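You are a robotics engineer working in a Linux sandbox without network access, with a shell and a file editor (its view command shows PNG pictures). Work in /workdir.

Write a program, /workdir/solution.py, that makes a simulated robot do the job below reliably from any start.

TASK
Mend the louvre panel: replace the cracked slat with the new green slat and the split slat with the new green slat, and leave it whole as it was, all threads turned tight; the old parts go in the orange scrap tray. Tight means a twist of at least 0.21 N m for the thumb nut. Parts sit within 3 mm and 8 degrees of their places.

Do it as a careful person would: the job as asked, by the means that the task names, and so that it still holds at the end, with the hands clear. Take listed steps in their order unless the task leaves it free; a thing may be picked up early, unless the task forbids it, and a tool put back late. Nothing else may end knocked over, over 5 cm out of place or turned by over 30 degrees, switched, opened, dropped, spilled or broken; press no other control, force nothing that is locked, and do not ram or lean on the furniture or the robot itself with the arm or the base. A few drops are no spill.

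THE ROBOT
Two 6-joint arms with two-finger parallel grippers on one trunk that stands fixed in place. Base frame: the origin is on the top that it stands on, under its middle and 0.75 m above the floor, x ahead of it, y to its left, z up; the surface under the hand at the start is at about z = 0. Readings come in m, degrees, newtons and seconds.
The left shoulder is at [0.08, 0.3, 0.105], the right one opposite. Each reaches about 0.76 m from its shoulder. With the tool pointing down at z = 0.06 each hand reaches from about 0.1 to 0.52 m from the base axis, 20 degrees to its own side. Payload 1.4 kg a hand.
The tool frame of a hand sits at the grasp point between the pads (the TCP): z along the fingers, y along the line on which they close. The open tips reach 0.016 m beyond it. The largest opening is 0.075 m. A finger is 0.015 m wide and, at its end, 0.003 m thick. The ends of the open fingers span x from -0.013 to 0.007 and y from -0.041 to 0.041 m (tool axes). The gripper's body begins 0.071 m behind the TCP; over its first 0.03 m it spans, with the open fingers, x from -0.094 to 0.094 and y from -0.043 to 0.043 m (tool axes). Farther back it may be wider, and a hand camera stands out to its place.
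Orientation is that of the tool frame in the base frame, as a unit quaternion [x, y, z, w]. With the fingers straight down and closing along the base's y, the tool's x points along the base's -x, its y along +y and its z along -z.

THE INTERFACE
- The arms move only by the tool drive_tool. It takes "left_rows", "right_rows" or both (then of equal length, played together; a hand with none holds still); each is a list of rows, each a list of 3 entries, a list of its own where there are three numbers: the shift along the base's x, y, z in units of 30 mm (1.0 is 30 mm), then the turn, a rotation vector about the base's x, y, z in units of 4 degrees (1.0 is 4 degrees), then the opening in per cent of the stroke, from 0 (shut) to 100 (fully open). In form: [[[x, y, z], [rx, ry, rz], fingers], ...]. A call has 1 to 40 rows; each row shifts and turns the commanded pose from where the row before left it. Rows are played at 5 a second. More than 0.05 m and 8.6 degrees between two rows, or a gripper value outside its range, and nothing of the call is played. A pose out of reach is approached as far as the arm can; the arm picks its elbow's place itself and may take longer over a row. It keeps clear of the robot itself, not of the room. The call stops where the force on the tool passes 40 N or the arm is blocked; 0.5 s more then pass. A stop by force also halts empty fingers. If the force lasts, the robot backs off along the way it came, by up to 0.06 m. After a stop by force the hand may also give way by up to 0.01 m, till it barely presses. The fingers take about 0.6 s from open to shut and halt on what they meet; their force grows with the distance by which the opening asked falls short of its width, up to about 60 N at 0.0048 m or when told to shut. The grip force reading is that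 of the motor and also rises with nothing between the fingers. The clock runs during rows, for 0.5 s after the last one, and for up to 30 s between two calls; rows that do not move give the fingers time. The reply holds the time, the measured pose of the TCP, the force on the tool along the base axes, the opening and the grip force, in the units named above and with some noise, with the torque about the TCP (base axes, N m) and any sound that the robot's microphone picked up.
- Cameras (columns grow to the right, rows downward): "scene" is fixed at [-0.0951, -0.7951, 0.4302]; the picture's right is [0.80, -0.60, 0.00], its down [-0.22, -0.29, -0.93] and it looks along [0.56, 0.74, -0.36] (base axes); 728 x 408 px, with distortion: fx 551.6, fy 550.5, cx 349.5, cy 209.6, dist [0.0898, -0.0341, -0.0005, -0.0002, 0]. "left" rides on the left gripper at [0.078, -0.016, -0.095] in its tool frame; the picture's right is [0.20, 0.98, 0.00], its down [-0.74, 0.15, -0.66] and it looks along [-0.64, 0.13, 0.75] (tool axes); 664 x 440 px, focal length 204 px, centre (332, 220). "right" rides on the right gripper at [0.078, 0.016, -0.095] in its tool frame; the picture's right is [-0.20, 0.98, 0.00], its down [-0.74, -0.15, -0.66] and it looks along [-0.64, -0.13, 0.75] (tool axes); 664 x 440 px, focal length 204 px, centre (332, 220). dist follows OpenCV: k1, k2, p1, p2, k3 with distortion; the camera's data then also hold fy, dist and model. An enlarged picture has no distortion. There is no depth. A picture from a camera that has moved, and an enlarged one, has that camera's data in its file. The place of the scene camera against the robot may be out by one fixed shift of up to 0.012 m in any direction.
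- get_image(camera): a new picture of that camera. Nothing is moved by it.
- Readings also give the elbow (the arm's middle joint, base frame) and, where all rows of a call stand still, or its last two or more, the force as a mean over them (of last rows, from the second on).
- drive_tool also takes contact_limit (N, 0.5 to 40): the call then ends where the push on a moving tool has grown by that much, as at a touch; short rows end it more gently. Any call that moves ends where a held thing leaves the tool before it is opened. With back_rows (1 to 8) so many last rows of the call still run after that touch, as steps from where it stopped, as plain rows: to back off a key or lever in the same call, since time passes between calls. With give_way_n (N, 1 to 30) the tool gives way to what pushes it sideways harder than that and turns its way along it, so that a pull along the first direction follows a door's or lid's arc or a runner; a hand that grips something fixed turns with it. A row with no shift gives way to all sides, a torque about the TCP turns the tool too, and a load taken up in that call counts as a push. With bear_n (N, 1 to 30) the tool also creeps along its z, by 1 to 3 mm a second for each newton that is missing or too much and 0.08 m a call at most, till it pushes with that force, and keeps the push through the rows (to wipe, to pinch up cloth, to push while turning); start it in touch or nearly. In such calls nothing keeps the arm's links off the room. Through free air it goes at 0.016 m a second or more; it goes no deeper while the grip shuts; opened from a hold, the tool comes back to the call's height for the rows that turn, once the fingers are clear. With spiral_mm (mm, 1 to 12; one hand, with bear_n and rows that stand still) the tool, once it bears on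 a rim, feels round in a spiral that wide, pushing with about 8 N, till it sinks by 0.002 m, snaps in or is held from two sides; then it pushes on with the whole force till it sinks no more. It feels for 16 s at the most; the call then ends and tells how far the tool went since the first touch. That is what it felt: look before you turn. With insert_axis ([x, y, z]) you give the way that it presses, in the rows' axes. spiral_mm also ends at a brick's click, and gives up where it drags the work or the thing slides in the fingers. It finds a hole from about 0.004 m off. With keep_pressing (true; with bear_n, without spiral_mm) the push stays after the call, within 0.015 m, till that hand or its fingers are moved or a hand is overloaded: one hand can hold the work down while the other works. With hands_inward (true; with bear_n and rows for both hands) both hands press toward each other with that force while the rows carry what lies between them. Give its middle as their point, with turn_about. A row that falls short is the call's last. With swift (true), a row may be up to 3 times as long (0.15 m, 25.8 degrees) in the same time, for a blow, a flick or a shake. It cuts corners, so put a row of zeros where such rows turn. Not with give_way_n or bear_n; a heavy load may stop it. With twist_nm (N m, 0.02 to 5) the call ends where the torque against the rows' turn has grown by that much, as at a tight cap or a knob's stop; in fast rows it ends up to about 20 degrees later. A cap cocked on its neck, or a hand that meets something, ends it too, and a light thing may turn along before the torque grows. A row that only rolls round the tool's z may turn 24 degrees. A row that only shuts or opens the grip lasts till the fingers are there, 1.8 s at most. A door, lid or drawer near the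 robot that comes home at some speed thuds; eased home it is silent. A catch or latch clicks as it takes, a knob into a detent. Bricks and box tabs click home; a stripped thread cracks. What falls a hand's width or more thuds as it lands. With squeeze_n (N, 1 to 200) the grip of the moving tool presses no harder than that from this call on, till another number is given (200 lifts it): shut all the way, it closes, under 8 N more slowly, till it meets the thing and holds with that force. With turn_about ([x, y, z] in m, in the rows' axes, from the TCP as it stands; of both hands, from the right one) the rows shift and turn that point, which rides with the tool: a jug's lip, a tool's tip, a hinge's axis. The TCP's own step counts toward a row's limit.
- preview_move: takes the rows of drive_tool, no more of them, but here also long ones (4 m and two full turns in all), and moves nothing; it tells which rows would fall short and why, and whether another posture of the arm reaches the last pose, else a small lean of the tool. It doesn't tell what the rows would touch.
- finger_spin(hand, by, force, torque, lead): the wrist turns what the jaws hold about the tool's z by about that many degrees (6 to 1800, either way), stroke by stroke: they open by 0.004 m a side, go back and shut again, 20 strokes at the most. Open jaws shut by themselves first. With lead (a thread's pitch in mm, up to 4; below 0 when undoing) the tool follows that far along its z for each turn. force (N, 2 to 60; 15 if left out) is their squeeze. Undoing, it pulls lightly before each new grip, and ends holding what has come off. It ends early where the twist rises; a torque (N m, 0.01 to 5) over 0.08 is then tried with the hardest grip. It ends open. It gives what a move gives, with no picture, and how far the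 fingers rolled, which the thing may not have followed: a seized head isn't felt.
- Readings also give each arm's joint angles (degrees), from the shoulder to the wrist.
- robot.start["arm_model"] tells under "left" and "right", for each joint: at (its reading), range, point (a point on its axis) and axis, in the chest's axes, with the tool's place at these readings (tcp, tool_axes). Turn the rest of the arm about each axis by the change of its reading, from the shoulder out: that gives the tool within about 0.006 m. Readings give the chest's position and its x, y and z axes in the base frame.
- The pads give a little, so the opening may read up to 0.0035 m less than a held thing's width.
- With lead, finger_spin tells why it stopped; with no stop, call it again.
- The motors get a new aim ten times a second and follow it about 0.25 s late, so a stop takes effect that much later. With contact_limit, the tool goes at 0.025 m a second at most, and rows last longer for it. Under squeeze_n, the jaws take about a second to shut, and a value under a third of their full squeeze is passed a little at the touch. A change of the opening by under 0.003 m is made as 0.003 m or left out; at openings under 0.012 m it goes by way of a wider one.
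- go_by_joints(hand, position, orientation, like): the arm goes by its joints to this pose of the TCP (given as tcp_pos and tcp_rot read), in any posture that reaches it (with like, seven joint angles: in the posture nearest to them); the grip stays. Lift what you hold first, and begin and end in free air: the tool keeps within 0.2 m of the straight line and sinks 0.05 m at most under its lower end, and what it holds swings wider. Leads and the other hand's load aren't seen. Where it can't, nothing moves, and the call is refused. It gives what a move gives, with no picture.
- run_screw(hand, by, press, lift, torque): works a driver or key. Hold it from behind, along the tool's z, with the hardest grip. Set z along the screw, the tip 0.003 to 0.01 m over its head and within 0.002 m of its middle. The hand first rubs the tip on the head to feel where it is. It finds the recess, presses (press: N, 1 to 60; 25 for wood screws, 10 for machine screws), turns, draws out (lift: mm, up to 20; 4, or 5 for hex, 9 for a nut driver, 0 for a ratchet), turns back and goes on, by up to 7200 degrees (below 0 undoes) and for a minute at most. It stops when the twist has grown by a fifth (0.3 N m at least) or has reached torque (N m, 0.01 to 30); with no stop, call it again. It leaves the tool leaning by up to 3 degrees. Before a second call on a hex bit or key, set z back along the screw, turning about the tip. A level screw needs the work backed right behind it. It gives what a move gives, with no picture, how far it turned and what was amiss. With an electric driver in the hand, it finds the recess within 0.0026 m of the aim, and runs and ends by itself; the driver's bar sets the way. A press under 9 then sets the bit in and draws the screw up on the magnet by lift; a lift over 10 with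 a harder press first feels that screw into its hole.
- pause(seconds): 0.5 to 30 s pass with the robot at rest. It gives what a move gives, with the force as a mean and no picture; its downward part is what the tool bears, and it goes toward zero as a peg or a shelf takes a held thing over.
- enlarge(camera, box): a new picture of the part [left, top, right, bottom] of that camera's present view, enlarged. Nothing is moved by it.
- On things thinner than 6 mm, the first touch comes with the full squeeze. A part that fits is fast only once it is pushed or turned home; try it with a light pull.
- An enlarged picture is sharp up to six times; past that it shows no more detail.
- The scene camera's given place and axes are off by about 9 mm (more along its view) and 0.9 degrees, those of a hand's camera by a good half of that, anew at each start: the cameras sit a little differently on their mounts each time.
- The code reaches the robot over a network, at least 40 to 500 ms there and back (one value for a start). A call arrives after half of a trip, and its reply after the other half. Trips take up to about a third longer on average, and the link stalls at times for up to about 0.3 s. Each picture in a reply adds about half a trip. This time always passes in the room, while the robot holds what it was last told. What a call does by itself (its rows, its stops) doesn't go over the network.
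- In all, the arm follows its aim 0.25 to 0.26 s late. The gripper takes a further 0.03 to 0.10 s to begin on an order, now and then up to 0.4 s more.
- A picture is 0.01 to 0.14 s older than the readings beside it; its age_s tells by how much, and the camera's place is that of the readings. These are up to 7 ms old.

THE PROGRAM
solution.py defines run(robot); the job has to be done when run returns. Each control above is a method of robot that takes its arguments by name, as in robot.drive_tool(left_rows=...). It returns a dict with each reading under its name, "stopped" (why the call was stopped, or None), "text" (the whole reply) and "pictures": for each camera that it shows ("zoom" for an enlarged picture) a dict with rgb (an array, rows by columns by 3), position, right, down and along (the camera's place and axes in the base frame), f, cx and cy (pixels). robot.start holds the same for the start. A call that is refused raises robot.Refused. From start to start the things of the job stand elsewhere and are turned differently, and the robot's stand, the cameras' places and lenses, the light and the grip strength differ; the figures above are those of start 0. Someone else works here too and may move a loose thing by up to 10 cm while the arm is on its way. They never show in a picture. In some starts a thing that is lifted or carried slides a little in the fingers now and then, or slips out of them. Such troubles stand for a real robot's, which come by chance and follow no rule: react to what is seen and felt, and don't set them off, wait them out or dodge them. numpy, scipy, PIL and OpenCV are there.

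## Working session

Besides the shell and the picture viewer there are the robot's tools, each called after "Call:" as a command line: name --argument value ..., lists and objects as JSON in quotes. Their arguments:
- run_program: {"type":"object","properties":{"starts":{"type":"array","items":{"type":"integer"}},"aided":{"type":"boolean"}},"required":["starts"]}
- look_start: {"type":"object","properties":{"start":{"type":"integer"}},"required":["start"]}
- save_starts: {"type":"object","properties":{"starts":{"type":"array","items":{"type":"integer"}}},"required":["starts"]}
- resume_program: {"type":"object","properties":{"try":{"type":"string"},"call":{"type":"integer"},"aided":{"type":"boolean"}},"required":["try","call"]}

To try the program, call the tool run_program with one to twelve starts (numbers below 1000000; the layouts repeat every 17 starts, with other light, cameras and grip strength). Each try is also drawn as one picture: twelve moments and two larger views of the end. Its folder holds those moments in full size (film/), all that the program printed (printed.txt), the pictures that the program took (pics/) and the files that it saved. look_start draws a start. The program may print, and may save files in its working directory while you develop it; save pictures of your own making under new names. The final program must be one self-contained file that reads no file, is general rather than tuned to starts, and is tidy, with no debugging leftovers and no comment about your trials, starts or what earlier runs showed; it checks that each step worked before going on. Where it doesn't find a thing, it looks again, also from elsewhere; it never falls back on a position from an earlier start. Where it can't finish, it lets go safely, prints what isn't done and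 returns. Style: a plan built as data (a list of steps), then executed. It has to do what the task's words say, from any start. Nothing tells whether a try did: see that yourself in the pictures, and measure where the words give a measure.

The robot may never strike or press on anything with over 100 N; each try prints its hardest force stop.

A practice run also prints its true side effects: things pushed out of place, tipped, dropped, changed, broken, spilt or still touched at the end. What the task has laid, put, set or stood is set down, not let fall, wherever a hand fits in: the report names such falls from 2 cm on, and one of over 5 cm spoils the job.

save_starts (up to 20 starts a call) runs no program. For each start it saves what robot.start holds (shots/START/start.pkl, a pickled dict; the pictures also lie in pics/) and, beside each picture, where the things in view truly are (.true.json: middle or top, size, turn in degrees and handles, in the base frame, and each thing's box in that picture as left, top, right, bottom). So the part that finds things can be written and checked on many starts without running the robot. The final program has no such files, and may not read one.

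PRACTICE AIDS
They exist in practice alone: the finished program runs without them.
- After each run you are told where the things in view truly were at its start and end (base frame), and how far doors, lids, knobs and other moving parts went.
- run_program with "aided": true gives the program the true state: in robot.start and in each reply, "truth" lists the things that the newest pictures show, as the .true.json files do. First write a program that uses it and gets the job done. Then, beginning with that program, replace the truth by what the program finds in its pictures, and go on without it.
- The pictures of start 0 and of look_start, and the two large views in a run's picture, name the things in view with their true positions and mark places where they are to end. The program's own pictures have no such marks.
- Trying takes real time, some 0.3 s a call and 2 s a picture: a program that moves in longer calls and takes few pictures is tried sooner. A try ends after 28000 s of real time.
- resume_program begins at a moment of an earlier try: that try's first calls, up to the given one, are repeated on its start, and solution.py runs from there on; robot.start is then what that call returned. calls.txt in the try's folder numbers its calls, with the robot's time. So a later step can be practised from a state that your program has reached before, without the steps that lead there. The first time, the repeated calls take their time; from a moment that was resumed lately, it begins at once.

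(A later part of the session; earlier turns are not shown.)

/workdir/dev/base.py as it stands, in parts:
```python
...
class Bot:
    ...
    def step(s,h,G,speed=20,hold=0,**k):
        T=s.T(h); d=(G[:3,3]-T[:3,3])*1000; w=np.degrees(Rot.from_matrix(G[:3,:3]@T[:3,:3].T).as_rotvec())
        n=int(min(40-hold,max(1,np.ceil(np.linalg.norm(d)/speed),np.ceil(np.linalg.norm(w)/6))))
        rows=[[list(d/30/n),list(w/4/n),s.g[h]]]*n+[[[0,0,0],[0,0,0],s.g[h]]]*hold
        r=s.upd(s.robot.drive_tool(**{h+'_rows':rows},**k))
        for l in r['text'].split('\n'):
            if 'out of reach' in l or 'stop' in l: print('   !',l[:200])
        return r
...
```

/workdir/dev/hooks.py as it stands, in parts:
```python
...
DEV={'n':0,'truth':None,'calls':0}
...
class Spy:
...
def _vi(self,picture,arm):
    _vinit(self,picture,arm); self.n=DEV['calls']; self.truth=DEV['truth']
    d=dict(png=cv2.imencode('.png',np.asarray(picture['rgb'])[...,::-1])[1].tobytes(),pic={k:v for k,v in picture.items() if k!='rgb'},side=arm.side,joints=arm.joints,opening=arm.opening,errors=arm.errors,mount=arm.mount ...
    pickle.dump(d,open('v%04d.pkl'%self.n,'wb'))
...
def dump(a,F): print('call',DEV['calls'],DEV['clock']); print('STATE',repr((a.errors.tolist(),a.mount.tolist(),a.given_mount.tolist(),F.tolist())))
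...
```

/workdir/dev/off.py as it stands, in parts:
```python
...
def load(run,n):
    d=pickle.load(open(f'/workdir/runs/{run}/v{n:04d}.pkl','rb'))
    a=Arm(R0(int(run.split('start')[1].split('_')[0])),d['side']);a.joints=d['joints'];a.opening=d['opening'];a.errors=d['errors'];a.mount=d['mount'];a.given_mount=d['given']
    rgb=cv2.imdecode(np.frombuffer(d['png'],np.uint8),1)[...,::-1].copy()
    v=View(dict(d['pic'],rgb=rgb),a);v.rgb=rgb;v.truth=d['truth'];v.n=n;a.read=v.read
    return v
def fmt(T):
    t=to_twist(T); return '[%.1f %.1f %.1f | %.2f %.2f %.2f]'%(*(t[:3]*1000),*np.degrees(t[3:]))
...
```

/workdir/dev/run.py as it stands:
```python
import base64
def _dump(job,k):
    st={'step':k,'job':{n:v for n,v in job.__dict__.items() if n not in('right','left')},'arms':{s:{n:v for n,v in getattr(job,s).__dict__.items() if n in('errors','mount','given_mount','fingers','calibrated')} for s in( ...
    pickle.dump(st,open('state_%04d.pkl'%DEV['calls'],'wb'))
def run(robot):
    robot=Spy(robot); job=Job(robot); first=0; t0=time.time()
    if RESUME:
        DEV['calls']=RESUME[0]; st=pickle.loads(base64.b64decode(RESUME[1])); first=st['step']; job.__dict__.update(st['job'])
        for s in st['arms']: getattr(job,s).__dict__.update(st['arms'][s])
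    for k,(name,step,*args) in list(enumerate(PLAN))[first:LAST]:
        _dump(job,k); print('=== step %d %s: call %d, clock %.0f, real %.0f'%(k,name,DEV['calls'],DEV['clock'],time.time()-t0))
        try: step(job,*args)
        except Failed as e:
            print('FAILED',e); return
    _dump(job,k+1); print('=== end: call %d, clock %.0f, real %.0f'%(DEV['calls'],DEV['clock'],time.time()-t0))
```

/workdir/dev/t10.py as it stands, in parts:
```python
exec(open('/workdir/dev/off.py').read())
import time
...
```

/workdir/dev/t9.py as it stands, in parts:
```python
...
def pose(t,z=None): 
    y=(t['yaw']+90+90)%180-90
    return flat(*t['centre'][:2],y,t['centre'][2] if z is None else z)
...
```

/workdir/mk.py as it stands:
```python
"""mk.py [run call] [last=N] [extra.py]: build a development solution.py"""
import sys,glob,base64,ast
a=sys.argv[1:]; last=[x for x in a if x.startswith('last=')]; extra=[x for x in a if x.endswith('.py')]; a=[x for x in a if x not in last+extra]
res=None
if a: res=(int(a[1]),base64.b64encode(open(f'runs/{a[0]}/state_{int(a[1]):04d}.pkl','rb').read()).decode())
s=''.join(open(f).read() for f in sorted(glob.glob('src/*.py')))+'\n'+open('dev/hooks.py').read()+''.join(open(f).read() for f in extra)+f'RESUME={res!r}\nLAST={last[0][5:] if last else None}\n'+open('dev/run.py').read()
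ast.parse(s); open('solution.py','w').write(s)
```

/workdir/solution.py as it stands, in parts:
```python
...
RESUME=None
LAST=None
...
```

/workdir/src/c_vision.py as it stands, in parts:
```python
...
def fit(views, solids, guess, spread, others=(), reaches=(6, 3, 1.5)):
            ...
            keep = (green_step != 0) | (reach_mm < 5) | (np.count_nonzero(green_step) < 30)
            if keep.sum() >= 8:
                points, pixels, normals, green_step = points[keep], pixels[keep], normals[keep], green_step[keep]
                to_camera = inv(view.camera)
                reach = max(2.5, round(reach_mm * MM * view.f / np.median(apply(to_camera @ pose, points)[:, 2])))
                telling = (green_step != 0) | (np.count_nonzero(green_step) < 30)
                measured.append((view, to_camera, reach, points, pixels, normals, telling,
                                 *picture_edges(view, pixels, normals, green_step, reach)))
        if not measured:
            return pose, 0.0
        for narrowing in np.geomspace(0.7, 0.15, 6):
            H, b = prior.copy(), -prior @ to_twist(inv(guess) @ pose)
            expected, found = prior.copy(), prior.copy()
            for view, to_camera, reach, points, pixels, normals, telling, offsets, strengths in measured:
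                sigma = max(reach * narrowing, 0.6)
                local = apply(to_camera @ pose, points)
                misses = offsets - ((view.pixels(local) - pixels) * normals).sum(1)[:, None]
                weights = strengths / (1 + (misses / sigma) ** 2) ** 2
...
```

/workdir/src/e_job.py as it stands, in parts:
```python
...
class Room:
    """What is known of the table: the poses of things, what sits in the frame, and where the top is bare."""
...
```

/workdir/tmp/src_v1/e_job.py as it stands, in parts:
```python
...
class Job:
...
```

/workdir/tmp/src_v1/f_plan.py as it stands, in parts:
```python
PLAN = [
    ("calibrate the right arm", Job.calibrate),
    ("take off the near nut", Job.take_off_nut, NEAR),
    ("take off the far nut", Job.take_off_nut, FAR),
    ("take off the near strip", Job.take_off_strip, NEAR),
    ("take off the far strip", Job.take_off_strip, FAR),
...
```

```bash
cd /workdir; python3 - <<'E'
p='dev/hooks.py'; s=open(p).read()
s=s.replace("given=arm.given_mount,truth=DEV['truth'])","given=arm.given_mount,base=arm.base,truth=DEV['truth'],held=arm.held,in_hand=arm.in_hand,pose=dict(DEV['job'].room.pose),seated=set(DEV['job'].room.seated))")
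open(p,'w').write(s)
p='dev/off.py'; s=open(p).read()
s=s.replace("a.given_mount=d['given']","a.given_mount=d['given'];a.base=d.get('base',np.eye(4));a.held=d.get('held');a.in_hand=d.get('in_hand')")
s=s.replace("a.read=v.read\n","a.read=v.read;a.plain_view=v\n    v.room=Room([a]);v.room.pose=d.get('pose',{});v.room.seated=d.get('seated',set())\n")
open(p,'w').write(s)
open('dev/run.py','w').write('''import base64
KEEP=('errors','mount','given_mount','fingers','base','held','in_hand','grip')
def _plain(v): return ('GRIP',tuple(v)) if isinstance(v,Grip) else v
def _dump(job,k):
    st={'step':k,'job':{n:v for n,v in job.__dict__.items() if n not in('right','left','room')},'room':{n:v for n,v in job.room.__dict__.items() if n!='arms'},
        'arms':{s:{n:_plain(v) for n,v in getattr(job,s).__dict__.items() if n in KEEP} for s in('right','left')}}
    pickle.dump(st,open('state_%04d.pkl'%DEV['calls'],'wb'))
def run(robot):
    robot=Spy(robot); job=Job(robot); first=0; t0=time.time(); DEV['job']=job
    if RESUME:
        DEV['calls']=RESUME[0]; st=pickle.loads(base64.b64decode(RESUME[1])); first=st['step']; job.__dict__.update(st['job']); job.room.__dict__.update(st['room'])
        for s in st['arms']: getattr(job,s).__dict__.update({n:Grip(*v[1]) if isinstance(v,tuple) and v[0]=='GRIP' else v for n,v in st['arms'][s].items()})
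    for k,(name,step,*args) in list(enumerate(PLAN))[first:LAST]:
        _dump(job,k); print('=== step %d %s: call %d, clock %.0f, real %.0f'%(k,name,DEV['calls'],DEV['clock'],time.time()-t0))
        try: step(job,*args)
        except Failed as e:
            print('FAILED',e); return
    _dump(job,k+1); print('=== end: call %d, clock %.0f, real %.0f'%(DEV['calls'],DEV['clock'],time.time()-t0))
    print({k:fmt(v) for k,v in job.room.pose.items()})
''')
p='src/c_vision.py'; s=open(p).read()
s=s.replace('''        if not measured:
            return pose, 0.0''','''        if sum(len(entry[3]) for entry in measured) < 20:
            return pose, 0.0''')
open(p,'w').write(s)
E
python3 mk.py last=4
```

```text
(no output)
```

Call:
run_program --starts '[2,3,4,6,7,8,9,11,13,14]' --aided true

```text
start 2: the program crashed; ended at 3 s after 2 calls; force stops 0; side effects: none; picture: runs/011_start2/film.png
truly, at the start (base frame, m): green louvre frame middle [0.352, -0.173, 0.025], turned -88.0 degrees; green slat middle [0.342, -0.073, 0.021], turned -88.0 degrees; green slat middle [0.319, 0.219, 0.03], turned -80.0 degrees; green slat middle [0.345, -0.153, 0.021], turned -88.0 degrees; green slat middle [0.347, -0.193, 0.021], turned -88.0 degrees; green slat middle [0.33, 0.158, 0.03], turned -80.0 degrees; green slat middle [0.35, -0.273, 0.021], turned -88.0 degrees; cover strip middle [0.256, -0.176, 0.032], turned -88.0 degrees; cover strip middle [0.436, -0.169, 0.032], turned -88.0 degrees; thumb nut middle [0.256, -0.176, 0.044], turned -88.0 degrees; thumb nut middle [0.436, -0.169, 0.044], turned -88.0 degrees; cracked slat middle [0.344, -0.113, 0.021], turned -88.0 degrees; split slat middle [0.348, -0.233, 0.021], turned -88.0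 degrees; orange scrap tray top [0.334, 0.365, 0.004], turned -90.0 degrees; orange scrap tray middle [0.334, 0.365, 0.015], turned -90.0 degrees; slat rest middle [0.325, 0.188, 0.012], turned -80.0 degrees
truly, at the end (base frame, m): green louvre frame middle [0.352, -0.173, 0.025], turned -88.0 degrees; green slat middle [0.342, -0.073, 0.021], turned -88.0 degrees; green slat middle [0.319, 0.219, 0.03], turned -80.0 degrees; green slat middle [0.345, -0.153, 0.021], turned -88.0 degrees; green slat middle [0.347, -0.193, 0.021], turned -88.0 degrees; green slat middle [0.33, 0.158, 0.03], turned -80.0 degrees; green slat middle [0.35, -0.273, 0.021], turned -88.0 degrees; cover strip middle [0.256, -0.176, 0.032], turned -88.0 degrees; cover strip middle [0.436, -0.169, 0.032], turned -88.0 degrees; thumb nut middle [0.256, -0.176, 0.044], turned -88.0 degrees; thumb nut middle [0.436, -0.169, 0.044], turned -88.0 degrees; cracked slat middle [0.344, -0.113, 0.021], turned -88.0 degrees; split slat middle [0.348, -0.233, 0.021], turned -88.0 degrees; orange scrap tray top [0.334, 0.365, 0.004], turned -90.0 degrees; orange scrap tray middle [0.334, 0.365, 0.015], turned -90.0 degrees; slat rest middle [0.325, 0.188, 0.012], turned -80.0 degrees
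=== step 0 calibrate the right arm: call 0, clock 0, real 0
Traceback (most recent call last):
  File "solution.py", line 1305, in run
    try: step(job,*args)
         ~~~~^^^^^^^^^^^
  File "solution.py", line 874, in calibrate_right
    room.find(arm, FRAME, (0.34, -0.17))
    ~~~~~~~~~^^^^^^^^^^^^^^^^^^^^^^^^^^^
  File "solution.py", line 762, in find
    for share, pose in self.candidates(view, thing, LOOKS[look], around, reach)[:1]:
                       ~~~~~~~~~~~~~~~^^^^^^^^^^^^^^^^^^^^^^^^^^^^^^^^^^^^^^^^^
  File "solution.py", line 750, in candidates
    pose, share = fit([view], self.solids(thing), place @ look.pose, spread, self.scenery(thing), (12, 6, 3, 1.5))
                  ~~~^^^^^^^^^^^^^^^^^^^^^^^^^^^^^^^^^^^^^^^^^^^^^^^^^^^^^^^^^^^^^^^^^^^^^^^^^^^^^^^^^^^^^^^^^^^^^
TypeError: fit() takes from 4 to 5 positional arguments but 6 were given

start 3: the program crashed; ended at 3 s after 2 calls; force stops 0; side effects: none; picture: runs/011_start3/film.png
truly, at the start (base frame, m): green louvre frame middle [0.358, -0.164, 0.025], turned -92.0 degrees; green slat middle [0.357, -0.064, 0.021], turned -92.0 degrees; green slat middle [0.322, 0.238, 0.03], turned -94.0 degrees; green slat middle [0.354, -0.144, 0.021], turned -92.0 degrees; green slat middle [0.352, -0.183, 0.021], turned -92.0 degrees; green slat middle [0.318, 0.176, 0.03], turned -94.0 degrees; green slat middle [0.349, -0.263, 0.021], turned -92.0 degrees; cover strip middle [0.263, -0.16, 0.032], turned -92.0 degrees; cover strip middle [0.443, -0.167, 0.032], turned -92.0 degrees; thumb nut middle [0.263, -0.16, 0.044], turned -92.0 degrees; thumb nut middle [0.443, -0.167, 0.044], turned -92.0 degrees; cracked slat middle [0.355, -0.104, 0.021], turned -92.0 degrees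; split slat middle [0.35, -0.223, 0.021], turned -92.0 degrees; orange scrap tray top [0.32, 0.37, 0.004], turned -90.0 degrees; orange scrap tray middle [0.32, 0.37, 0.015], turned -90.0 degrees; slat rest middle [0.32, 0.207, 0.012], turned -94.0 degrees
truly, at the end (base frame, m): green louvre frame middle [0.358, -0.164, 0.025], turned -92.0 degrees; green slat middle [0.357, -0.064, 0.021], turned -92.0 degrees; green slat middle [0.322, 0.238, 0.03], turned -94.0 degrees; green slat middle [0.354, -0.144, 0.021], turned -92.0 degrees; green slat middle [0.352, -0.183, 0.021], turned -92.0 degrees; green slat middle [0.318, 0.176, 0.03], turned -94.0 degrees; green slat middle [0.349, -0.263, 0.021], turned -92.0 degrees; cover strip middle [0.263, -0.16, 0.032], turned -92.0 degrees; cover strip middle [0.443, -0.167, 0.032], turned -92.0 degrees; thumb nut middle [0.263, -0.16, 0.044], turned -92.0 degrees; thumb nut middle [0.443, -0.167, 0.044], turned -92.0 degrees; cracked slat middle [0.355, -0.104, 0.021], turned -92.0 degrees; split slat middle [0.35, -0.223, 0.021], turned -92.0 degrees; orange scrap tray top [0.32, 0.37, 0.004], turned -90.0 degrees; orange scrap tray middle [0.32, 0.37, 0.015], turned -90.0 degrees; slat rest middle [0.32, 0.207, 0.012], turned -94.0 degrees
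=== step 0 calibrate the right arm: call 0, clock 0, real 0
Traceback (most recent call last):
  File "solution.py", line 1305, in run
    try: step(job,*args)
         ~~~~^^^^^^^^^^^
  File "solution.py", line 874, in calibrate_right
    room.find(arm, FRAME, (0.34, -0.17))
    ~~~~~~~~~^^^^^^^^^^^^^^^^^^^^^^^^^^^
  File "solution.py", line 762, in find
    for share, pose in self.candidates(view, thing, LOOKS[look], around, reach)[:1]:
                       ~~~~~~~~~~~~~~~^^^^^^^^^^^^^^^^^^^^^^^^^^^^^^^^^^^^^^^^^
  File "solution.py", line 750, in candidates
    pose, share = fit([view], self.solids(thing), place @ look.pose, spread, self.scenery(thing), (12, 6, 3, 1.5))
                  ~~~^^^^^^^^^^^^^^^^^^^^^^^^^^^^^^^^^^^^^^^^^^^^^^^^^^^^^^^^^^^^^^^^^^^^^^^^^^^^^^^^^^^^^^^^^^^^^
TypeError: fit() takes from 4 to 5 positional arguments but 6 were given

start 4: the program crashed; ended at 3 s after 2 calls; force stops 0; side effects: none; picture: runs/011_start4/film.png
truly, at the start (base frame, m): green louvre frame middle [0.349, -0.173, 0.025], turned -91.0 degrees; green slat middle [0.345, -0.073, 0.021], turned -91.0 degrees; green slat middle [0.34, 0.208, 0.03], turned -92.0 degrees; green slat middle [0.344, -0.153, 0.021], turned -91.0 degrees; green slat middle [0.343, -0.193, 0.021], turned -91.0 degrees; green slat middle [0.338, 0.146, 0.03], turned -92.0 degrees; green slat middle [0.342, -0.273, 0.021], turned -91.0 degrees; cover strip middle [0.253, -0.172, 0.032], turned -91.0 degrees; cover strip middle [0.433, -0.175, 0.032], turned -91.0 degrees; thumb nut middle [0.253, -0.172, 0.044], turned -91.0 degrees; thumb nut middle [0.433, -0.175, 0.044], turned -91.0 degrees; cracked slat middle [0.344, -0.113, 0.021], turned -91.0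 degrees; split slat middle [0.343, -0.233, 0.021], turned -91.0 degrees; orange scrap tray top [0.328, 0.368, 0.004], turned -89.0 degrees; orange scrap tray middle [0.328, 0.368, 0.015], turned -89.0 degrees; slat rest middle [0.339, 0.177, 0.012], turned -92.0 degrees
truly, at the end (base frame, m): green louvre frame middle [0.349, -0.173, 0.025], turned -91.0 degrees; green slat middle [0.345, -0.073, 0.021], turned -91.0 degrees; green slat middle [0.34, 0.208, 0.03], turned -92.0 degrees; green slat middle [0.344, -0.153, 0.021], turned -91.0 degrees; green slat middle [0.343, -0.193, 0.021], turned -91.0 degrees; green slat middle [0.338, 0.146, 0.03], turned -92.0 degrees; green slat middle [0.342, -0.273, 0.021], turned -91.0 degrees; cover strip middle [0.253, -0.172, 0.032], turned -91.0 degrees; cover strip middle [0.433, -0.175, 0.032], turned -91.0 degrees; thumb nut middle [0.253, -0.172, 0.044], turned -91.0 degrees; thumb nut middle [0.433, -0.175, 0.044], turned -91.0 degrees; cracked slat middle [0.344, -0.113, 0.021], turned -91.0 degrees; split slat middle [0.343, -0.233, 0.021], turned -91.0 degrees; orange scrap tray top [0.328, 0.368, 0.004], turned -89.0 degrees; orange scrap tray middle [0.328, 0.368, 0.015], turned -89.0 degrees; slat rest middle [0.339, 0.177, 0.012], turned -92.0 degrees
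=== step 0 calibrate the right arm: call 0, clock 0, real 0
Traceback (most recent call last):
  File "solution.py", line 1305, in run
    try: step(job,*args)
         ~~~~^^^^^^^^^^^
  File "solution.py", line 874, in calibrate_right
    room.find(arm, FRAME, (0.34, -0.17))
    ~~~~~~~~~^^^^^^^^^^^^^^^^^^^^^^^^^^^
  File "solution.py", line 762, in find
    for share, pose in self.candidates(view, thing, LOOKS[look], around, reach)[:1]:
                       ~~~~~~~~~~~~~~~^^^^^^^^^^^^^^^^^^^^^^^^^^^^^^^^^^^^^^^^^
  File "solution.py", line 750, in candidates
    pose, share = fit([view], self.solids(thing), place @ look.pose, spread, self.scenery(thing), (12, 6, 3, 1.5))
                  ~~~^^^^^^^^^^^^^^^^^^^^^^^^^^^^^^^^^^^^^^^^^^^^^^^^^^^^^^^^^^^^^^^^^^^^^^^^^^^^^^^^^^^^^^^^^^^^^
TypeError: fit() takes from 4 to 5 positional arguments but 6 were given

start 6: the program crashed; ended at 3 s after 2 calls; force stops 0; side effects: none; picture: runs/011_start6/film.png
truly, at the start (base frame, m): green louvre frame middle [0.338, -0.181, 0.025], turned -96.0 degrees; green slat middle [0.343, -0.081, 0.021], turned -96.0 degrees; green slat middle [0.335, 0.213, 0.03], turned -80.0 degrees; green slat middle [0.335, -0.16, 0.021], turned -96.0 degrees; green slat middle [0.331, -0.2, 0.021], turned -96.0 degrees; green slat middle [0.346, 0.152, 0.03], turned -80.0 degrees; green slat middle [0.322, -0.28, 0.021], turned -96.0 degrees; cover strip middle [0.243, -0.171, 0.032], turned -96.0 degrees; cover strip middle [0.422, -0.189, 0.032], turned -96.0 degrees; thumb nut middle [0.243, -0.171, 0.044], turned -96.0 degrees; thumb nut middle [0.422, -0.189, 0.044], turned -96.0 degrees; cracked slat middle [0.339, -0.12, 0.021], turned -96.0 degrees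; split slat middle [0.326, -0.24, 0.021], turned -96.0 degrees; orange scrap tray top [0.313, 0.358, 0.004], turned -91.0 degrees; orange scrap tray middle [0.313, 0.358, 0.015], turned -91.0 degrees; slat rest middle [0.34, 0.182, 0.012], turned -80.0 degrees
truly, at the end (base frame, m): green louvre frame middle [0.338, -0.181, 0.025], turned -96.0 degrees; green slat middle [0.343, -0.081, 0.021], turned -96.0 degrees; green slat middle [0.335, 0.213, 0.03], turned -80.0 degrees; green slat middle [0.335, -0.16, 0.021], turned -96.0 degrees; green slat middle [0.331, -0.2, 0.021], turned -96.0 degrees; green slat middle [0.346, 0.152, 0.03], turned -80.0 degrees; green slat middle [0.322, -0.28, 0.021], turned -96.0 degrees; cover strip middle [0.243, -0.171, 0.032], turned -96.0 degrees; cover strip middle [0.422, -0.189, 0.032], turned -96.0 degrees; thumb nut middle [0.243, -0.171, 0.044], turned -96.0 degrees; thumb nut middle [0.422, -0.189, 0.044], turned -96.0 degrees; cracked slat middle [0.339, -0.12, 0.021], turned -96.0 degrees; split slat middle [0.326, -0.24, 0.021], turned -96.0 degrees; orange scrap tray top [0.313, 0.358, 0.004], turned -91.0 degrees; orange scrap tray middle [0.313, 0.358, 0.015], turned -91.0 degrees; slat rest middle [0.34, 0.182, 0.012], turned -80.0 degrees
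=== step 0 calibrate the right arm: call 0, clock 0, real 0
Traceback (most recent call last):
  File "solution.py", line 1305, in run
    try: step(job,*args)
         ~~~~^^^^^^^^^^^
  File "solution.py", line 874, in calibrate_right
    room.find(arm, FRAME, (0.34, -0.17))
    ~~~~~~~~~^^^^^^^^^^^^^^^^^^^^^^^^^^^
  File "solution.py", line 762, in find
    for share, pose in self.candidates(view, thing, LOOKS[look], around, reach)[:1]:
                       ~~~~~~~~~~~~~~~^^^^^^^^^^^^^^^^^^^^^^^^^^^^^^^^^^^^^^^^^
  File "solution.py", line 750, in candidates
    pose, share = fit([view], self.solids(thing), place @ look.pose, spread, self.scenery(thing), (12, 6, 3, 1.5))
                  ~~~^^^^^^^^^^^^^^^^^^^^^^^^^^^^^^^^^^^^^^^^^^^^^^^^^^^^^^^^^^^^^^^^^^^^^^^^^^^^^^^^^^^^^^^^^^^^^
TypeError: fit() takes from 4 to 5 positional arguments but 6 were given

start 7: the program crashed; ended at 3 s after 2 calls; force stops 0; side effects: none; picture: runs/011_start7/film.png
truly, at the start (base frame, m): green louvre frame middle [0.338, -0.171, 0.025], turned -102.0 degrees; green slat middle [0.354, -0.072, 0.021], turned -102.0 degrees; green slat middle [0.328, 0.243, 0.03], turned -89.0 degrees; green slat middle [0.337, -0.15, 0.021], turned -102.0 degrees; green slat middle [0.329, -0.189, 0.021], turned -102.0 degrees; green slat middle [0.329, 0.181, 0.03], turned -89.0 degrees; green slat middle [0.312, -0.268, 0.021], turned -102.0 degrees; cover strip middle [0.245, -0.151, 0.032], turned -102.0 degrees; cover strip middle [0.421, -0.189, 0.032], turned -102.0 degrees; thumb nut middle [0.245, -0.151, 0.044], turned -102.0 degrees; thumb nut middle [0.421, -0.189, 0.044], turned -102.0 degrees; cracked slat middle [0.346, -0.111, 0.021], turned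 -102.0 degrees; split slat middle [0.32, -0.229, 0.021], turned -102.0 degrees; orange scrap tray top [0.332, 0.37, 0.004], turned -90.0 degrees; orange scrap tray middle [0.332, 0.37, 0.015], turned -90.0 degrees; slat rest middle [0.328, 0.212, 0.012], turned -89.0 degrees
truly, at the end (base frame, m): green louvre frame middle [0.338, -0.171, 0.025], turned -102.0 degrees; green slat middle [0.354, -0.072, 0.021], turned -102.0 degrees; green slat middle [0.328, 0.243, 0.03], turned -89.0 degrees; green slat middle [0.337, -0.15, 0.021], turned -102.0 degrees; green slat middle [0.329, -0.189, 0.021], turned -102.0 degrees; green slat middle [0.329, 0.181, 0.03], turned -89.0 degrees; green slat middle [0.312, -0.268, 0.021], turned -102.0 degrees; cover strip middle [0.245, -0.151, 0.032], turned -102.0 degrees; cover strip middle [0.421, -0.189, 0.032], turned -102.0 degrees; thumb nut middle [0.245, -0.151, 0.044], turned -102.0 degrees; thumb nut middle [0.421, -0.189, 0.044], turned -102.0 degrees; cracked slat middle [0.346, -0.111, 0.021], turned -102.0 degrees; split slat middle [0.32, -0.229, 0.021], turned -102.0 degrees; orange scrap tray top [0.332, 0.37, 0.004], turned -90.0 degrees; orange scrap tray middle [0.332, 0.37, 0.015], turned -90.0 degrees; slat rest middle [0.328, 0.212, 0.012], turned -89.0 degrees
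=== step 0 calibrate the right arm: call 0, clock 0, real 0
Traceback (most recent call last):
  File "solution.py", line 1305, in run
    try: step(job,*args)
         ~~~~^^^^^^^^^^^
  File "solution.py", line 874, in calibrate_right
    room.find(arm, FRAME, (0.34, -0.17))
    ~~~~~~~~~^^^^^^^^^^^^^^^^^^^^^^^^^^^
  File "solution.py", line 762, in find
    for share, pose in self.candidates(view, thing, LOOKS[look], around, reach)[:1]:
                       ~~~~~~~~~~~~~~~^^^^^^^^^^^^^^^^^^^^^^^^^^^^^^^^^^^^^^^^^
  File "solution.py", line 750, in candidates
    pose, share = fit([view], self.solids(thing), place @ look.pose, spread, self.scenery(thing), (12, 6, 3, 1.5))
                  ~~~^^^^^^^^^^^^^^^^^^^^^^^^^^^^^^^^^^^^^^^^^^^^^^^^^^^^^^^^^^^^^^^^^^^^^^^^^^^^^^^^^^^^^^^^^^^^^
TypeError: fit() takes from 4 to 5 positional arguments but 6 were given

start 8: the program crashed; ended at 3 s after 2 calls; force stops 0; side effects: none; picture: runs/011_start8/film.png
truly, at the start (base frame, m): green louvre frame middle [0.337, -0.188, 0.025], turned -92.0 degrees; green slat middle [0.335, -0.087, 0.021], turned -92.0 degrees; green slat middle [0.335, 0.232, 0.03], turned -88.0 degrees; green slat middle [0.332, -0.167, 0.021], turned -92.0 degrees; green slat middle [0.331, -0.207, 0.021], turned -92.0 degrees; green slat middle [0.337, 0.17, 0.03], turned -88.0 degrees; green slat middle [0.327, -0.287, 0.021], turned -92.0 degrees; cover strip middle [0.242, -0.184, 0.032], turned -92.0 degrees; cover strip middle [0.421, -0.191, 0.032], turned -92.0 degrees; thumb nut middle [0.242, -0.184, 0.044], turned -92.0 degrees; thumb nut middle [0.421, -0.191, 0.044], turned -92.0 degrees; cracked slat middle [0.334, -0.127, 0.021], turned -92.0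 degrees; split slat middle [0.329, -0.247, 0.021], turned -92.0 degrees; orange scrap tray top [0.32, 0.37, 0.004], turned -90.0 degrees; orange scrap tray middle [0.32, 0.37, 0.015], turned -90.0 degrees; slat rest middle [0.336, 0.201, 0.012], turned -88.0 degrees
truly, at the end (base frame, m): green louvre frame middle [0.337, -0.188, 0.025], turned -92.0 degrees; green slat middle [0.335, -0.087, 0.021], turned -92.0 degrees; green slat middle [0.335, 0.232, 0.03], turned -88.0 degrees; green slat middle [0.332, -0.167, 0.021], turned -92.0 degrees; green slat middle [0.331, -0.207, 0.021], turned -92.0 degrees; green slat middle [0.337, 0.17, 0.03], turned -88.0 degrees; green slat middle [0.327, -0.287, 0.021], turned -92.0 degrees; cover strip middle [0.242, -0.184, 0.032], turned -92.0 degrees; cover strip middle [0.421, -0.191, 0.032], turned -92.0 degrees; thumb nut middle [0.242, -0.184, 0.044], turned -92.0 degrees; thumb nut middle [0.421, -0.191, 0.044], turned -92.0 degrees; cracked slat middle [0.334, -0.127, 0.021], turned -92.0 degrees; split slat middle [0.329, -0.247, 0.021], turned -92.0 degrees; orange scrap tray top [0.32, 0.37, 0.004], turned -90.0 degrees; orange scrap tray middle [0.32, 0.37, 0.015], turned -90.0 degrees; slat rest middle [0.336, 0.201, 0.012], turned -88.0 degrees
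=== step 0 calibrate the right arm: call 0, clock 0, real 0
Traceback (most recent call last):
  File "solution.py", line 1305, in run
    try: step(job,*args)
         ~~~~^^^^^^^^^^^
  File "solution.py", line 874, in calibrate_right
    room.find(arm, FRAME, (0.34, -0.17))
    ~~~~~~~~~^^^^^^^^^^^^^^^^^^^^^^^^^^^
  File "solution.py", line 762, in find
    for share, pose in self.candidates(view, thing, LOOKS[look], around, reach)[:1]:
                       ~~~~~~~~~~~~~~~^^^^^^^^^^^^^^^^^^^^^^^^^^^^^^^^^^^^^^^^^
  File "solution.py", line 750, in candidates
    pose, share = fit([view], self.solids(thing), place @ look.pose, spread, self.scenery(thing), (12, 6, 3, 1.5))
                  ~~~^^^^^^^^^^^^^^^^^^^^^^^^^^^^^^^^^^^^^^^^^^^^^^^^^^^^^^^^^^^^^^^^^^^^^^^^^^^^^^^^^^^^^^^^^^^^^
TypeError: fit() takes from 4 to 5 positional arguments but 6 were given

start 9: the program crashed; ended at 3 s after 2 calls; force stops 0; side effects: none; picture: runs/011_start9/film.png
truly, at the start (base frame, m): green louvre frame middle [0.359, -0.177, 0.025], turned -80.0 degrees; green slat middle [0.337, -0.079, 0.021], turned -80.0 degrees; green slat middle [0.318, 0.214, 0.03], turned -85.0 degrees; green slat middle [0.35, -0.158, 0.021], turned -80.0 degrees; green slat middle [0.357, -0.198, 0.021], turned -80.0 degrees; green slat middle [0.323, 0.152, 0.03], turned -85.0 degrees; green slat middle [0.37, -0.277, 0.021], turned -80.0 degrees; cover strip middle [0.264, -0.193, 0.032], turned -80.0 degrees; cover strip middle [0.442, -0.163, 0.032], turned -80.0 degrees; thumb nut middle [0.264, -0.193, 0.044], turned -80.0 degrees; thumb nut middle [0.442, -0.163, 0.044], turned -80.0 degrees; cracked slat middle [0.343, -0.119, 0.021], turned -80.0 degrees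; split slat middle [0.363, -0.237, 0.021], turned -80.0 degrees; orange scrap tray top [0.322, 0.362, 0.004], turned -86.0 degrees; orange scrap tray middle [0.322, 0.362, 0.015], turned -86.0 degrees; slat rest middle [0.321, 0.183, 0.012], turned -85.0 degrees
truly, at the end (base frame, m): green louvre frame middle [0.359, -0.177, 0.025], turned -80.0 degrees; green slat middle [0.337, -0.079, 0.021], turned -80.0 degrees; green slat middle [0.318, 0.214, 0.03], turned -85.0 degrees; green slat middle [0.35, -0.158, 0.021], turned -80.0 degrees; green slat middle [0.357, -0.198, 0.021], turned -80.0 degrees; green slat middle [0.323, 0.152, 0.03], turned -85.0 degrees; green slat middle [0.37, -0.277, 0.021], turned -80.0 degrees; cover strip middle [0.264, -0.193, 0.032], turned -80.0 degrees; cover strip middle [0.442, -0.163, 0.032], turned -80.0 degrees; thumb nut middle [0.264, -0.193, 0.044], turned -80.0 degrees; thumb nut middle [0.442, -0.163, 0.044], turned -80.0 degrees; cracked slat middle [0.343, -0.119, 0.021], turned -80.0 degrees; split slat middle [0.363, -0.237, 0.021], turned -80.0 degrees; orange scrap tray top [0.322, 0.362, 0.004], turned -86.0 degrees; orange scrap tray middle [0.322, 0.362, 0.015], turned -86.0 degrees; slat rest middle [0.321, 0.183, 0.012], turned -85.0 degrees
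=== step 0 calibrate the right arm: call 0, clock 0, real 0
Traceback (most recent call last):
  File "solution.py", line 1305, in run
    try: step(job,*args)
         ~~~~^^^^^^^^^^^
  File "solution.py", line 874, in calibrate_right
    room.find(arm, FRAME, (0.34, -0.17))
    ~~~~~~~~~^^^^^^^^^^^^^^^^^^^^^^^^^^^
  File "solution.py", line 762, in find
    for share, pose in self.candidates(view, thing, LOOKS[look], around, reach)[:1]:
                       ~~~~~~~~~~~~~~~^^^^^^^^^^^^^^^^^^^^^^^^^^^^^^^^^^^^^^^^^
  File "solution.py", line 750, in candidates
    pose, share = fit([view], self.solids(thing), place @ look.pose, spread, self.scenery(thing), (12, 6, 3, 1.5))
                  ~~~^^^^^^^^^^^^^^^^^^^^^^^^^^^^^^^^^^^^^^^^^^^^^^^^^^^^^^^^^^^^^^^^^^^^^^^^^^^^^^^^^^^^^^^^^^^^^
TypeError: fit() takes from 4 to 5 positional arguments but 6 were given

start 11: the program crashed; ended at 3 s after 2 calls; force stops 0; side effects: none; picture: runs/011_start11/film.png
truly, at the start (base frame, m): green louvre frame middle [0.357, -0.17, 0.025], turned -97.0 degrees; green slat middle [0.364, -0.071, 0.021], turned -97.0 degrees; green slat middle [0.346, 0.207, 0.03], turned -93.0 degrees; green slat middle [0.354, -0.15, 0.021], turned -97.0 degrees; green slat middle [0.35, -0.19, 0.021], turned -97.0 degrees; green slat middle [0.343, 0.146, 0.03], turned -93.0 degrees; green slat middle [0.34, -0.269, 0.021], turned -97.0 degrees; cover strip middle [0.263, -0.159, 0.032], turned -97.0 degrees; cover strip middle [0.441, -0.181, 0.032], turned -97.0 degrees; thumb nut middle [0.263, -0.159, 0.044], turned -97.0 degrees; thumb nut middle [0.441, -0.181, 0.044], turned -97.0 degrees; cracked slat middle [0.359, -0.11, 0.021], turned -97.0 degrees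; split slat middle [0.345, -0.229, 0.021], turned -97.0 degrees; orange scrap tray top [0.323, 0.36, 0.004], turned -86.0 degrees; orange scrap tray middle [0.323, 0.36, 0.015], turned -86.0 degrees; slat rest middle [0.344, 0.177, 0.012], turned -93.0 degrees
truly, at the end (base frame, m): green louvre frame middle [0.357, -0.17, 0.025], turned -97.0 degrees; green slat middle [0.364, -0.071, 0.021], turned -97.0 degrees; green slat middle [0.346, 0.207, 0.03], turned -93.0 degrees; green slat middle [0.354, -0.15, 0.021], turned -97.0 degrees; green slat middle [0.35, -0.19, 0.021], turned -97.0 degrees; green slat middle [0.343, 0.146, 0.03], turned -93.0 degrees; green slat middle [0.34, -0.269, 0.021], turned -97.0 degrees; cover strip middle [0.263, -0.159, 0.032], turned -97.0 degrees; cover strip middle [0.441, -0.181, 0.032], turned -97.0 degrees; thumb nut middle [0.263, -0.159, 0.044], turned -97.0 degrees; thumb nut middle [0.441, -0.181, 0.044], turned -97.0 degrees; cracked slat middle [0.359, -0.11, 0.021], turned -97.0 degrees; split slat middle [0.345, -0.229, 0.021], turned -97.0 degrees; orange scrap tray top [0.323, 0.36, 0.004], turned -86.0 degrees; orange scrap tray middle [0.323, 0.36, 0.015], turned -86.0 degrees; slat rest middle [0.344, 0.177, 0.012], turned -93.0 degrees
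=== step 0 calibrate the right arm: call 0, clock 0, real 0
Traceback (most recent call last):
  File "solution.py", line 1305, in run
    try: step(job,*args)
         ~~~~^^^^^^^^^^^
  File "solution.py", line 874, in calibrate_right
    room.find(arm, FRAME, (0.34, -0.17))
    ~~~~~~~~~^^^^^^^^^^^^^^^^^^^^^^^^^^^
  File "solution.py", line 762, in find
    for share, pose in self.candidates(view, thing, LOOKS[look], around, reach)[:1]:
                       ~~~~~~~~~~~~~~~^^^^^^^^^^^^^^^^^^^^^^^^^^^^^^^^^^^^^^^^^
  File "solution.py", line 750, in candidates
    pose, share = fit([view], self.solids(thing), place @ look.pose, spread, self.scenery(thing), (12, 6, 3, 1.5))
                  ~~~^^^^^^^^^^^^^^^^^^^^^^^^^^^^^^^^^^^^^^^^^^^^^^^^^^^^^^^^^^^^^^^^^^^^^^^^^^^^^^^^^^^^^^^^^^^^^
TypeError: fit() takes from 4 to 5 positional arguments but 6 were given

start 13: the program crashed; ended at 3 s after 2 calls; force stops 0; side effects: none; picture: runs/011_start13/film.png
truly, at the start (base frame, m): green louvre frame middle [0.306, -0.168, 0.025], turned -103.0 degrees; green slat middle [0.324, -0.07, 0.021], turned -103.0 degrees; green slat middle [0.269, 0.233, 0.03], turned -96.0 degrees; green slat middle [0.306, -0.148, 0.021], turned -103.0 degrees; green slat middle [0.296, -0.187, 0.021], turned -103.0 degrees; green slat middle [0.262, 0.171, 0.03], turned -96.0 degrees; green slat middle [0.278, -0.264, 0.021], turned -103.0 degrees; cover strip middle [0.213, -0.146, 0.032], turned -103.0 degrees; cover strip middle [0.389, -0.188, 0.032], turned -103.0 degrees; thumb nut middle [0.213, -0.146, 0.044], turned -103.0 degrees; thumb nut middle [0.389, -0.188, 0.044], turned -103.0 degrees; cracked slat middle [0.315, -0.109, 0.021], turned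 -103.0 degrees; split slat middle [0.287, -0.225, 0.021], turned -103.0 degrees; orange scrap tray top [0.27, 0.37, 0.004], turned -90.0 degrees; louvre leaflet middle [0.57, -0.285, 0.133], turned -90.0 degrees; orange scrap tray middle [0.27, 0.37, 0.015], turned -90.0 degrees
truly, at the end (base frame, m): green louvre frame middle [0.306, -0.168, 0.025], turned -103.0 degrees; green slat middle [0.324, -0.07, 0.021], turned -103.0 degrees; green slat middle [0.269, 0.233, 0.03], turned -96.0 degrees; green slat middle [0.306, -0.148, 0.021], turned -103.0 degrees; green slat middle [0.296, -0.187, 0.021], turned -103.0 degrees; green slat middle [0.262, 0.171, 0.03], turned -96.0 degrees; green slat middle [0.278, -0.264, 0.021], turned -103.0 degrees; cover strip middle [0.213, -0.146, 0.032], turned -103.0 degrees; cover strip middle [0.389, -0.188, 0.032], turned -103.0 degrees; thumb nut middle [0.213, -0.146, 0.044], turned -103.0 degrees; thumb nut middle [0.389, -0.188, 0.044], turned -103.0 degrees; cracked slat middle [0.315, -0.109, 0.021], turned -103.0 degrees; split slat middle [0.287, -0.225, 0.021], turned -103.0 degrees; orange scrap tray top [0.27, 0.37, 0.004], turned -90.0 degrees; orange scrap tray middle [0.27, 0.37, 0.015], turned -90.0 degrees; slat rest middle [0.265, 0.202, 0.012], turned -96.0 degrees
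=== step 0 calibrate the right arm: call 0, clock 0, real 0
Traceback (most recent call last):
  File "solution.py", line 1305, in run
    try: step(job,*args)
         ~~~~^^^^^^^^^^^
  File "solution.py", line 874, in calibrate_right
    room.find(arm, FRAME, (0.34, -0.17))
    ~~~~~~~~~^^^^^^^^^^^^^^^^^^^^^^^^^^^
  File "solution.py", line 762, in find
    for share, pose in self.candidates(view, thing, LOOKS[look], around, reach)[:1]:
                       ~~~~~~~~~~~~~~~^^^^^^^^^^^^^^^^^^^^^^^^^^^^^^^^^^^^^^^^^
  File "solution.py", line 750, in candidates
    pose, share = fit([view], self.solids(thing), place @ look.pose, spread, self.scenery(thing), (12, 6, 3, 1.5))
                  ~~~^^^^^^^^^^^^^^^^^^^^^^^^^^^^^^^^^^^^^^^^^^^^^^^^^^^^^^^^^^^^^^^^^^^^^^^^^^^^^^^^^^^^^^^^^^^^^
TypeError: fit() takes from 4 to 5 positional arguments but 6 were given

start 14: the program crashed; ended at 3 s after 2 calls; force stops 0; side effects: none; picture: runs/011_start14/film.png
truly, at the start (base frame, m): green louvre frame middle [0.362, -0.183, 0.025], turned -84.0 degrees; green slat middle [0.346, -0.084, 0.021], turned -84.0 degrees; green slat middle [0.32, 0.211, 0.03], turned -78.0 degrees; green slat middle [0.354, -0.163, 0.021], turned -84.0 degrees; green slat middle [0.359, -0.203, 0.021], turned -84.0 degrees; green slat middle [0.333, 0.151, 0.03], turned -78.0 degrees; green slat middle [0.367, -0.283, 0.021], turned -84.0 degrees; cover strip middle [0.267, -0.193, 0.032], turned -84.0 degrees; cover strip middle [0.446, -0.174, 0.032], turned -84.0 degrees; thumb nut middle [0.267, -0.193, 0.044], turned -84.0 degrees; thumb nut middle [0.446, -0.174, 0.044], turned -84.0 degrees; cracked slat middle [0.35, -0.124, 0.021], turned -84.0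 degrees; split slat middle [0.363, -0.243, 0.021], turned -84.0 degrees; orange scrap tray top [0.32, 0.37, 0.004], turned -90.0 degrees; orange scrap tray middle [0.32, 0.37, 0.015], turned -90.0 degrees; slat rest middle [0.327, 0.181, 0.012], turned -78.0 degrees
truly, at the end (base frame, m): green louvre frame middle [0.362, -0.183, 0.025], turned -84.0 degrees; green slat middle [0.346, -0.084, 0.021], turned -84.0 degrees; green slat middle [0.32, 0.211, 0.03], turned -78.0 degrees; green slat middle [0.354, -0.163, 0.021], turned -84.0 degrees; green slat middle [0.359, -0.203, 0.021], turned -84.0 degrees; green slat middle [0.333, 0.151, 0.03], turned -78.0 degrees; green slat middle [0.367, -0.283, 0.021], turned -84.0 degrees; cover strip middle [0.267, -0.193, 0.032], turned -84.0 degrees; cover strip middle [0.446, -0.174, 0.032], turned -84.0 degrees; thumb nut middle [0.267, -0.193, 0.044], turned -84.0 degrees; thumb nut middle [0.446, -0.174, 0.044], turned -84.0 degrees; cracked slat middle [0.35, -0.124, 0.021], turned -84.0 degrees; split slat middle [0.363, -0.243, 0.021], turned -84.0 degrees; orange scrap tray top [0.32, 0.37, 0.004], turned -90.0 degrees; orange scrap tray middle [0.32, 0.37, 0.015], turned -90.0 degrees; slat rest middle [0.327, 0.181, 0.012], turned -78.0 degrees
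=== step 0 calibrate the right arm: call 0, clock 0, real 0
Traceback (most recent call last):
  File "solution.py", line 1305, in run
    try: step(job,*args)
         ~~~~^^^^^^^^^^^
  File "solution.py", line 874, in calibrate_right
    room.find(arm, FRAME, (0.34, -0.17))
    ~~~~~~~~~^^^^^^^^^^^^^^^^^^^^^^^^^^^
  File "solution.py", line 762, in find
    for share, pose in self.candidates(view, thing, LOOKS[look], around, reach)[:1]:
                       ~~~~~~~~~~~~~~~^^^^^^^^^^^^^^^^^^^^^^^^^^^^^^^^^^^^^^^^^
  File "solution.py", line 750, in candidates
    pose, share = fit([view], self.solids(thing), place @ look.pose, spread, self.scenery(thing), (12, 6, 3, 1.5))
                  ~~~^^^^^^^^^^^^^^^^^^^^^^^^^^^^^^^^^^^^^^^^^^^^^^^^^^^^^^^^^^^^^^^^^^^^^^^^^^^^^^^^^^^^^^^^^^^^^
TypeError: fit() takes from 4 to 5 positional arguments but 6 were given
```

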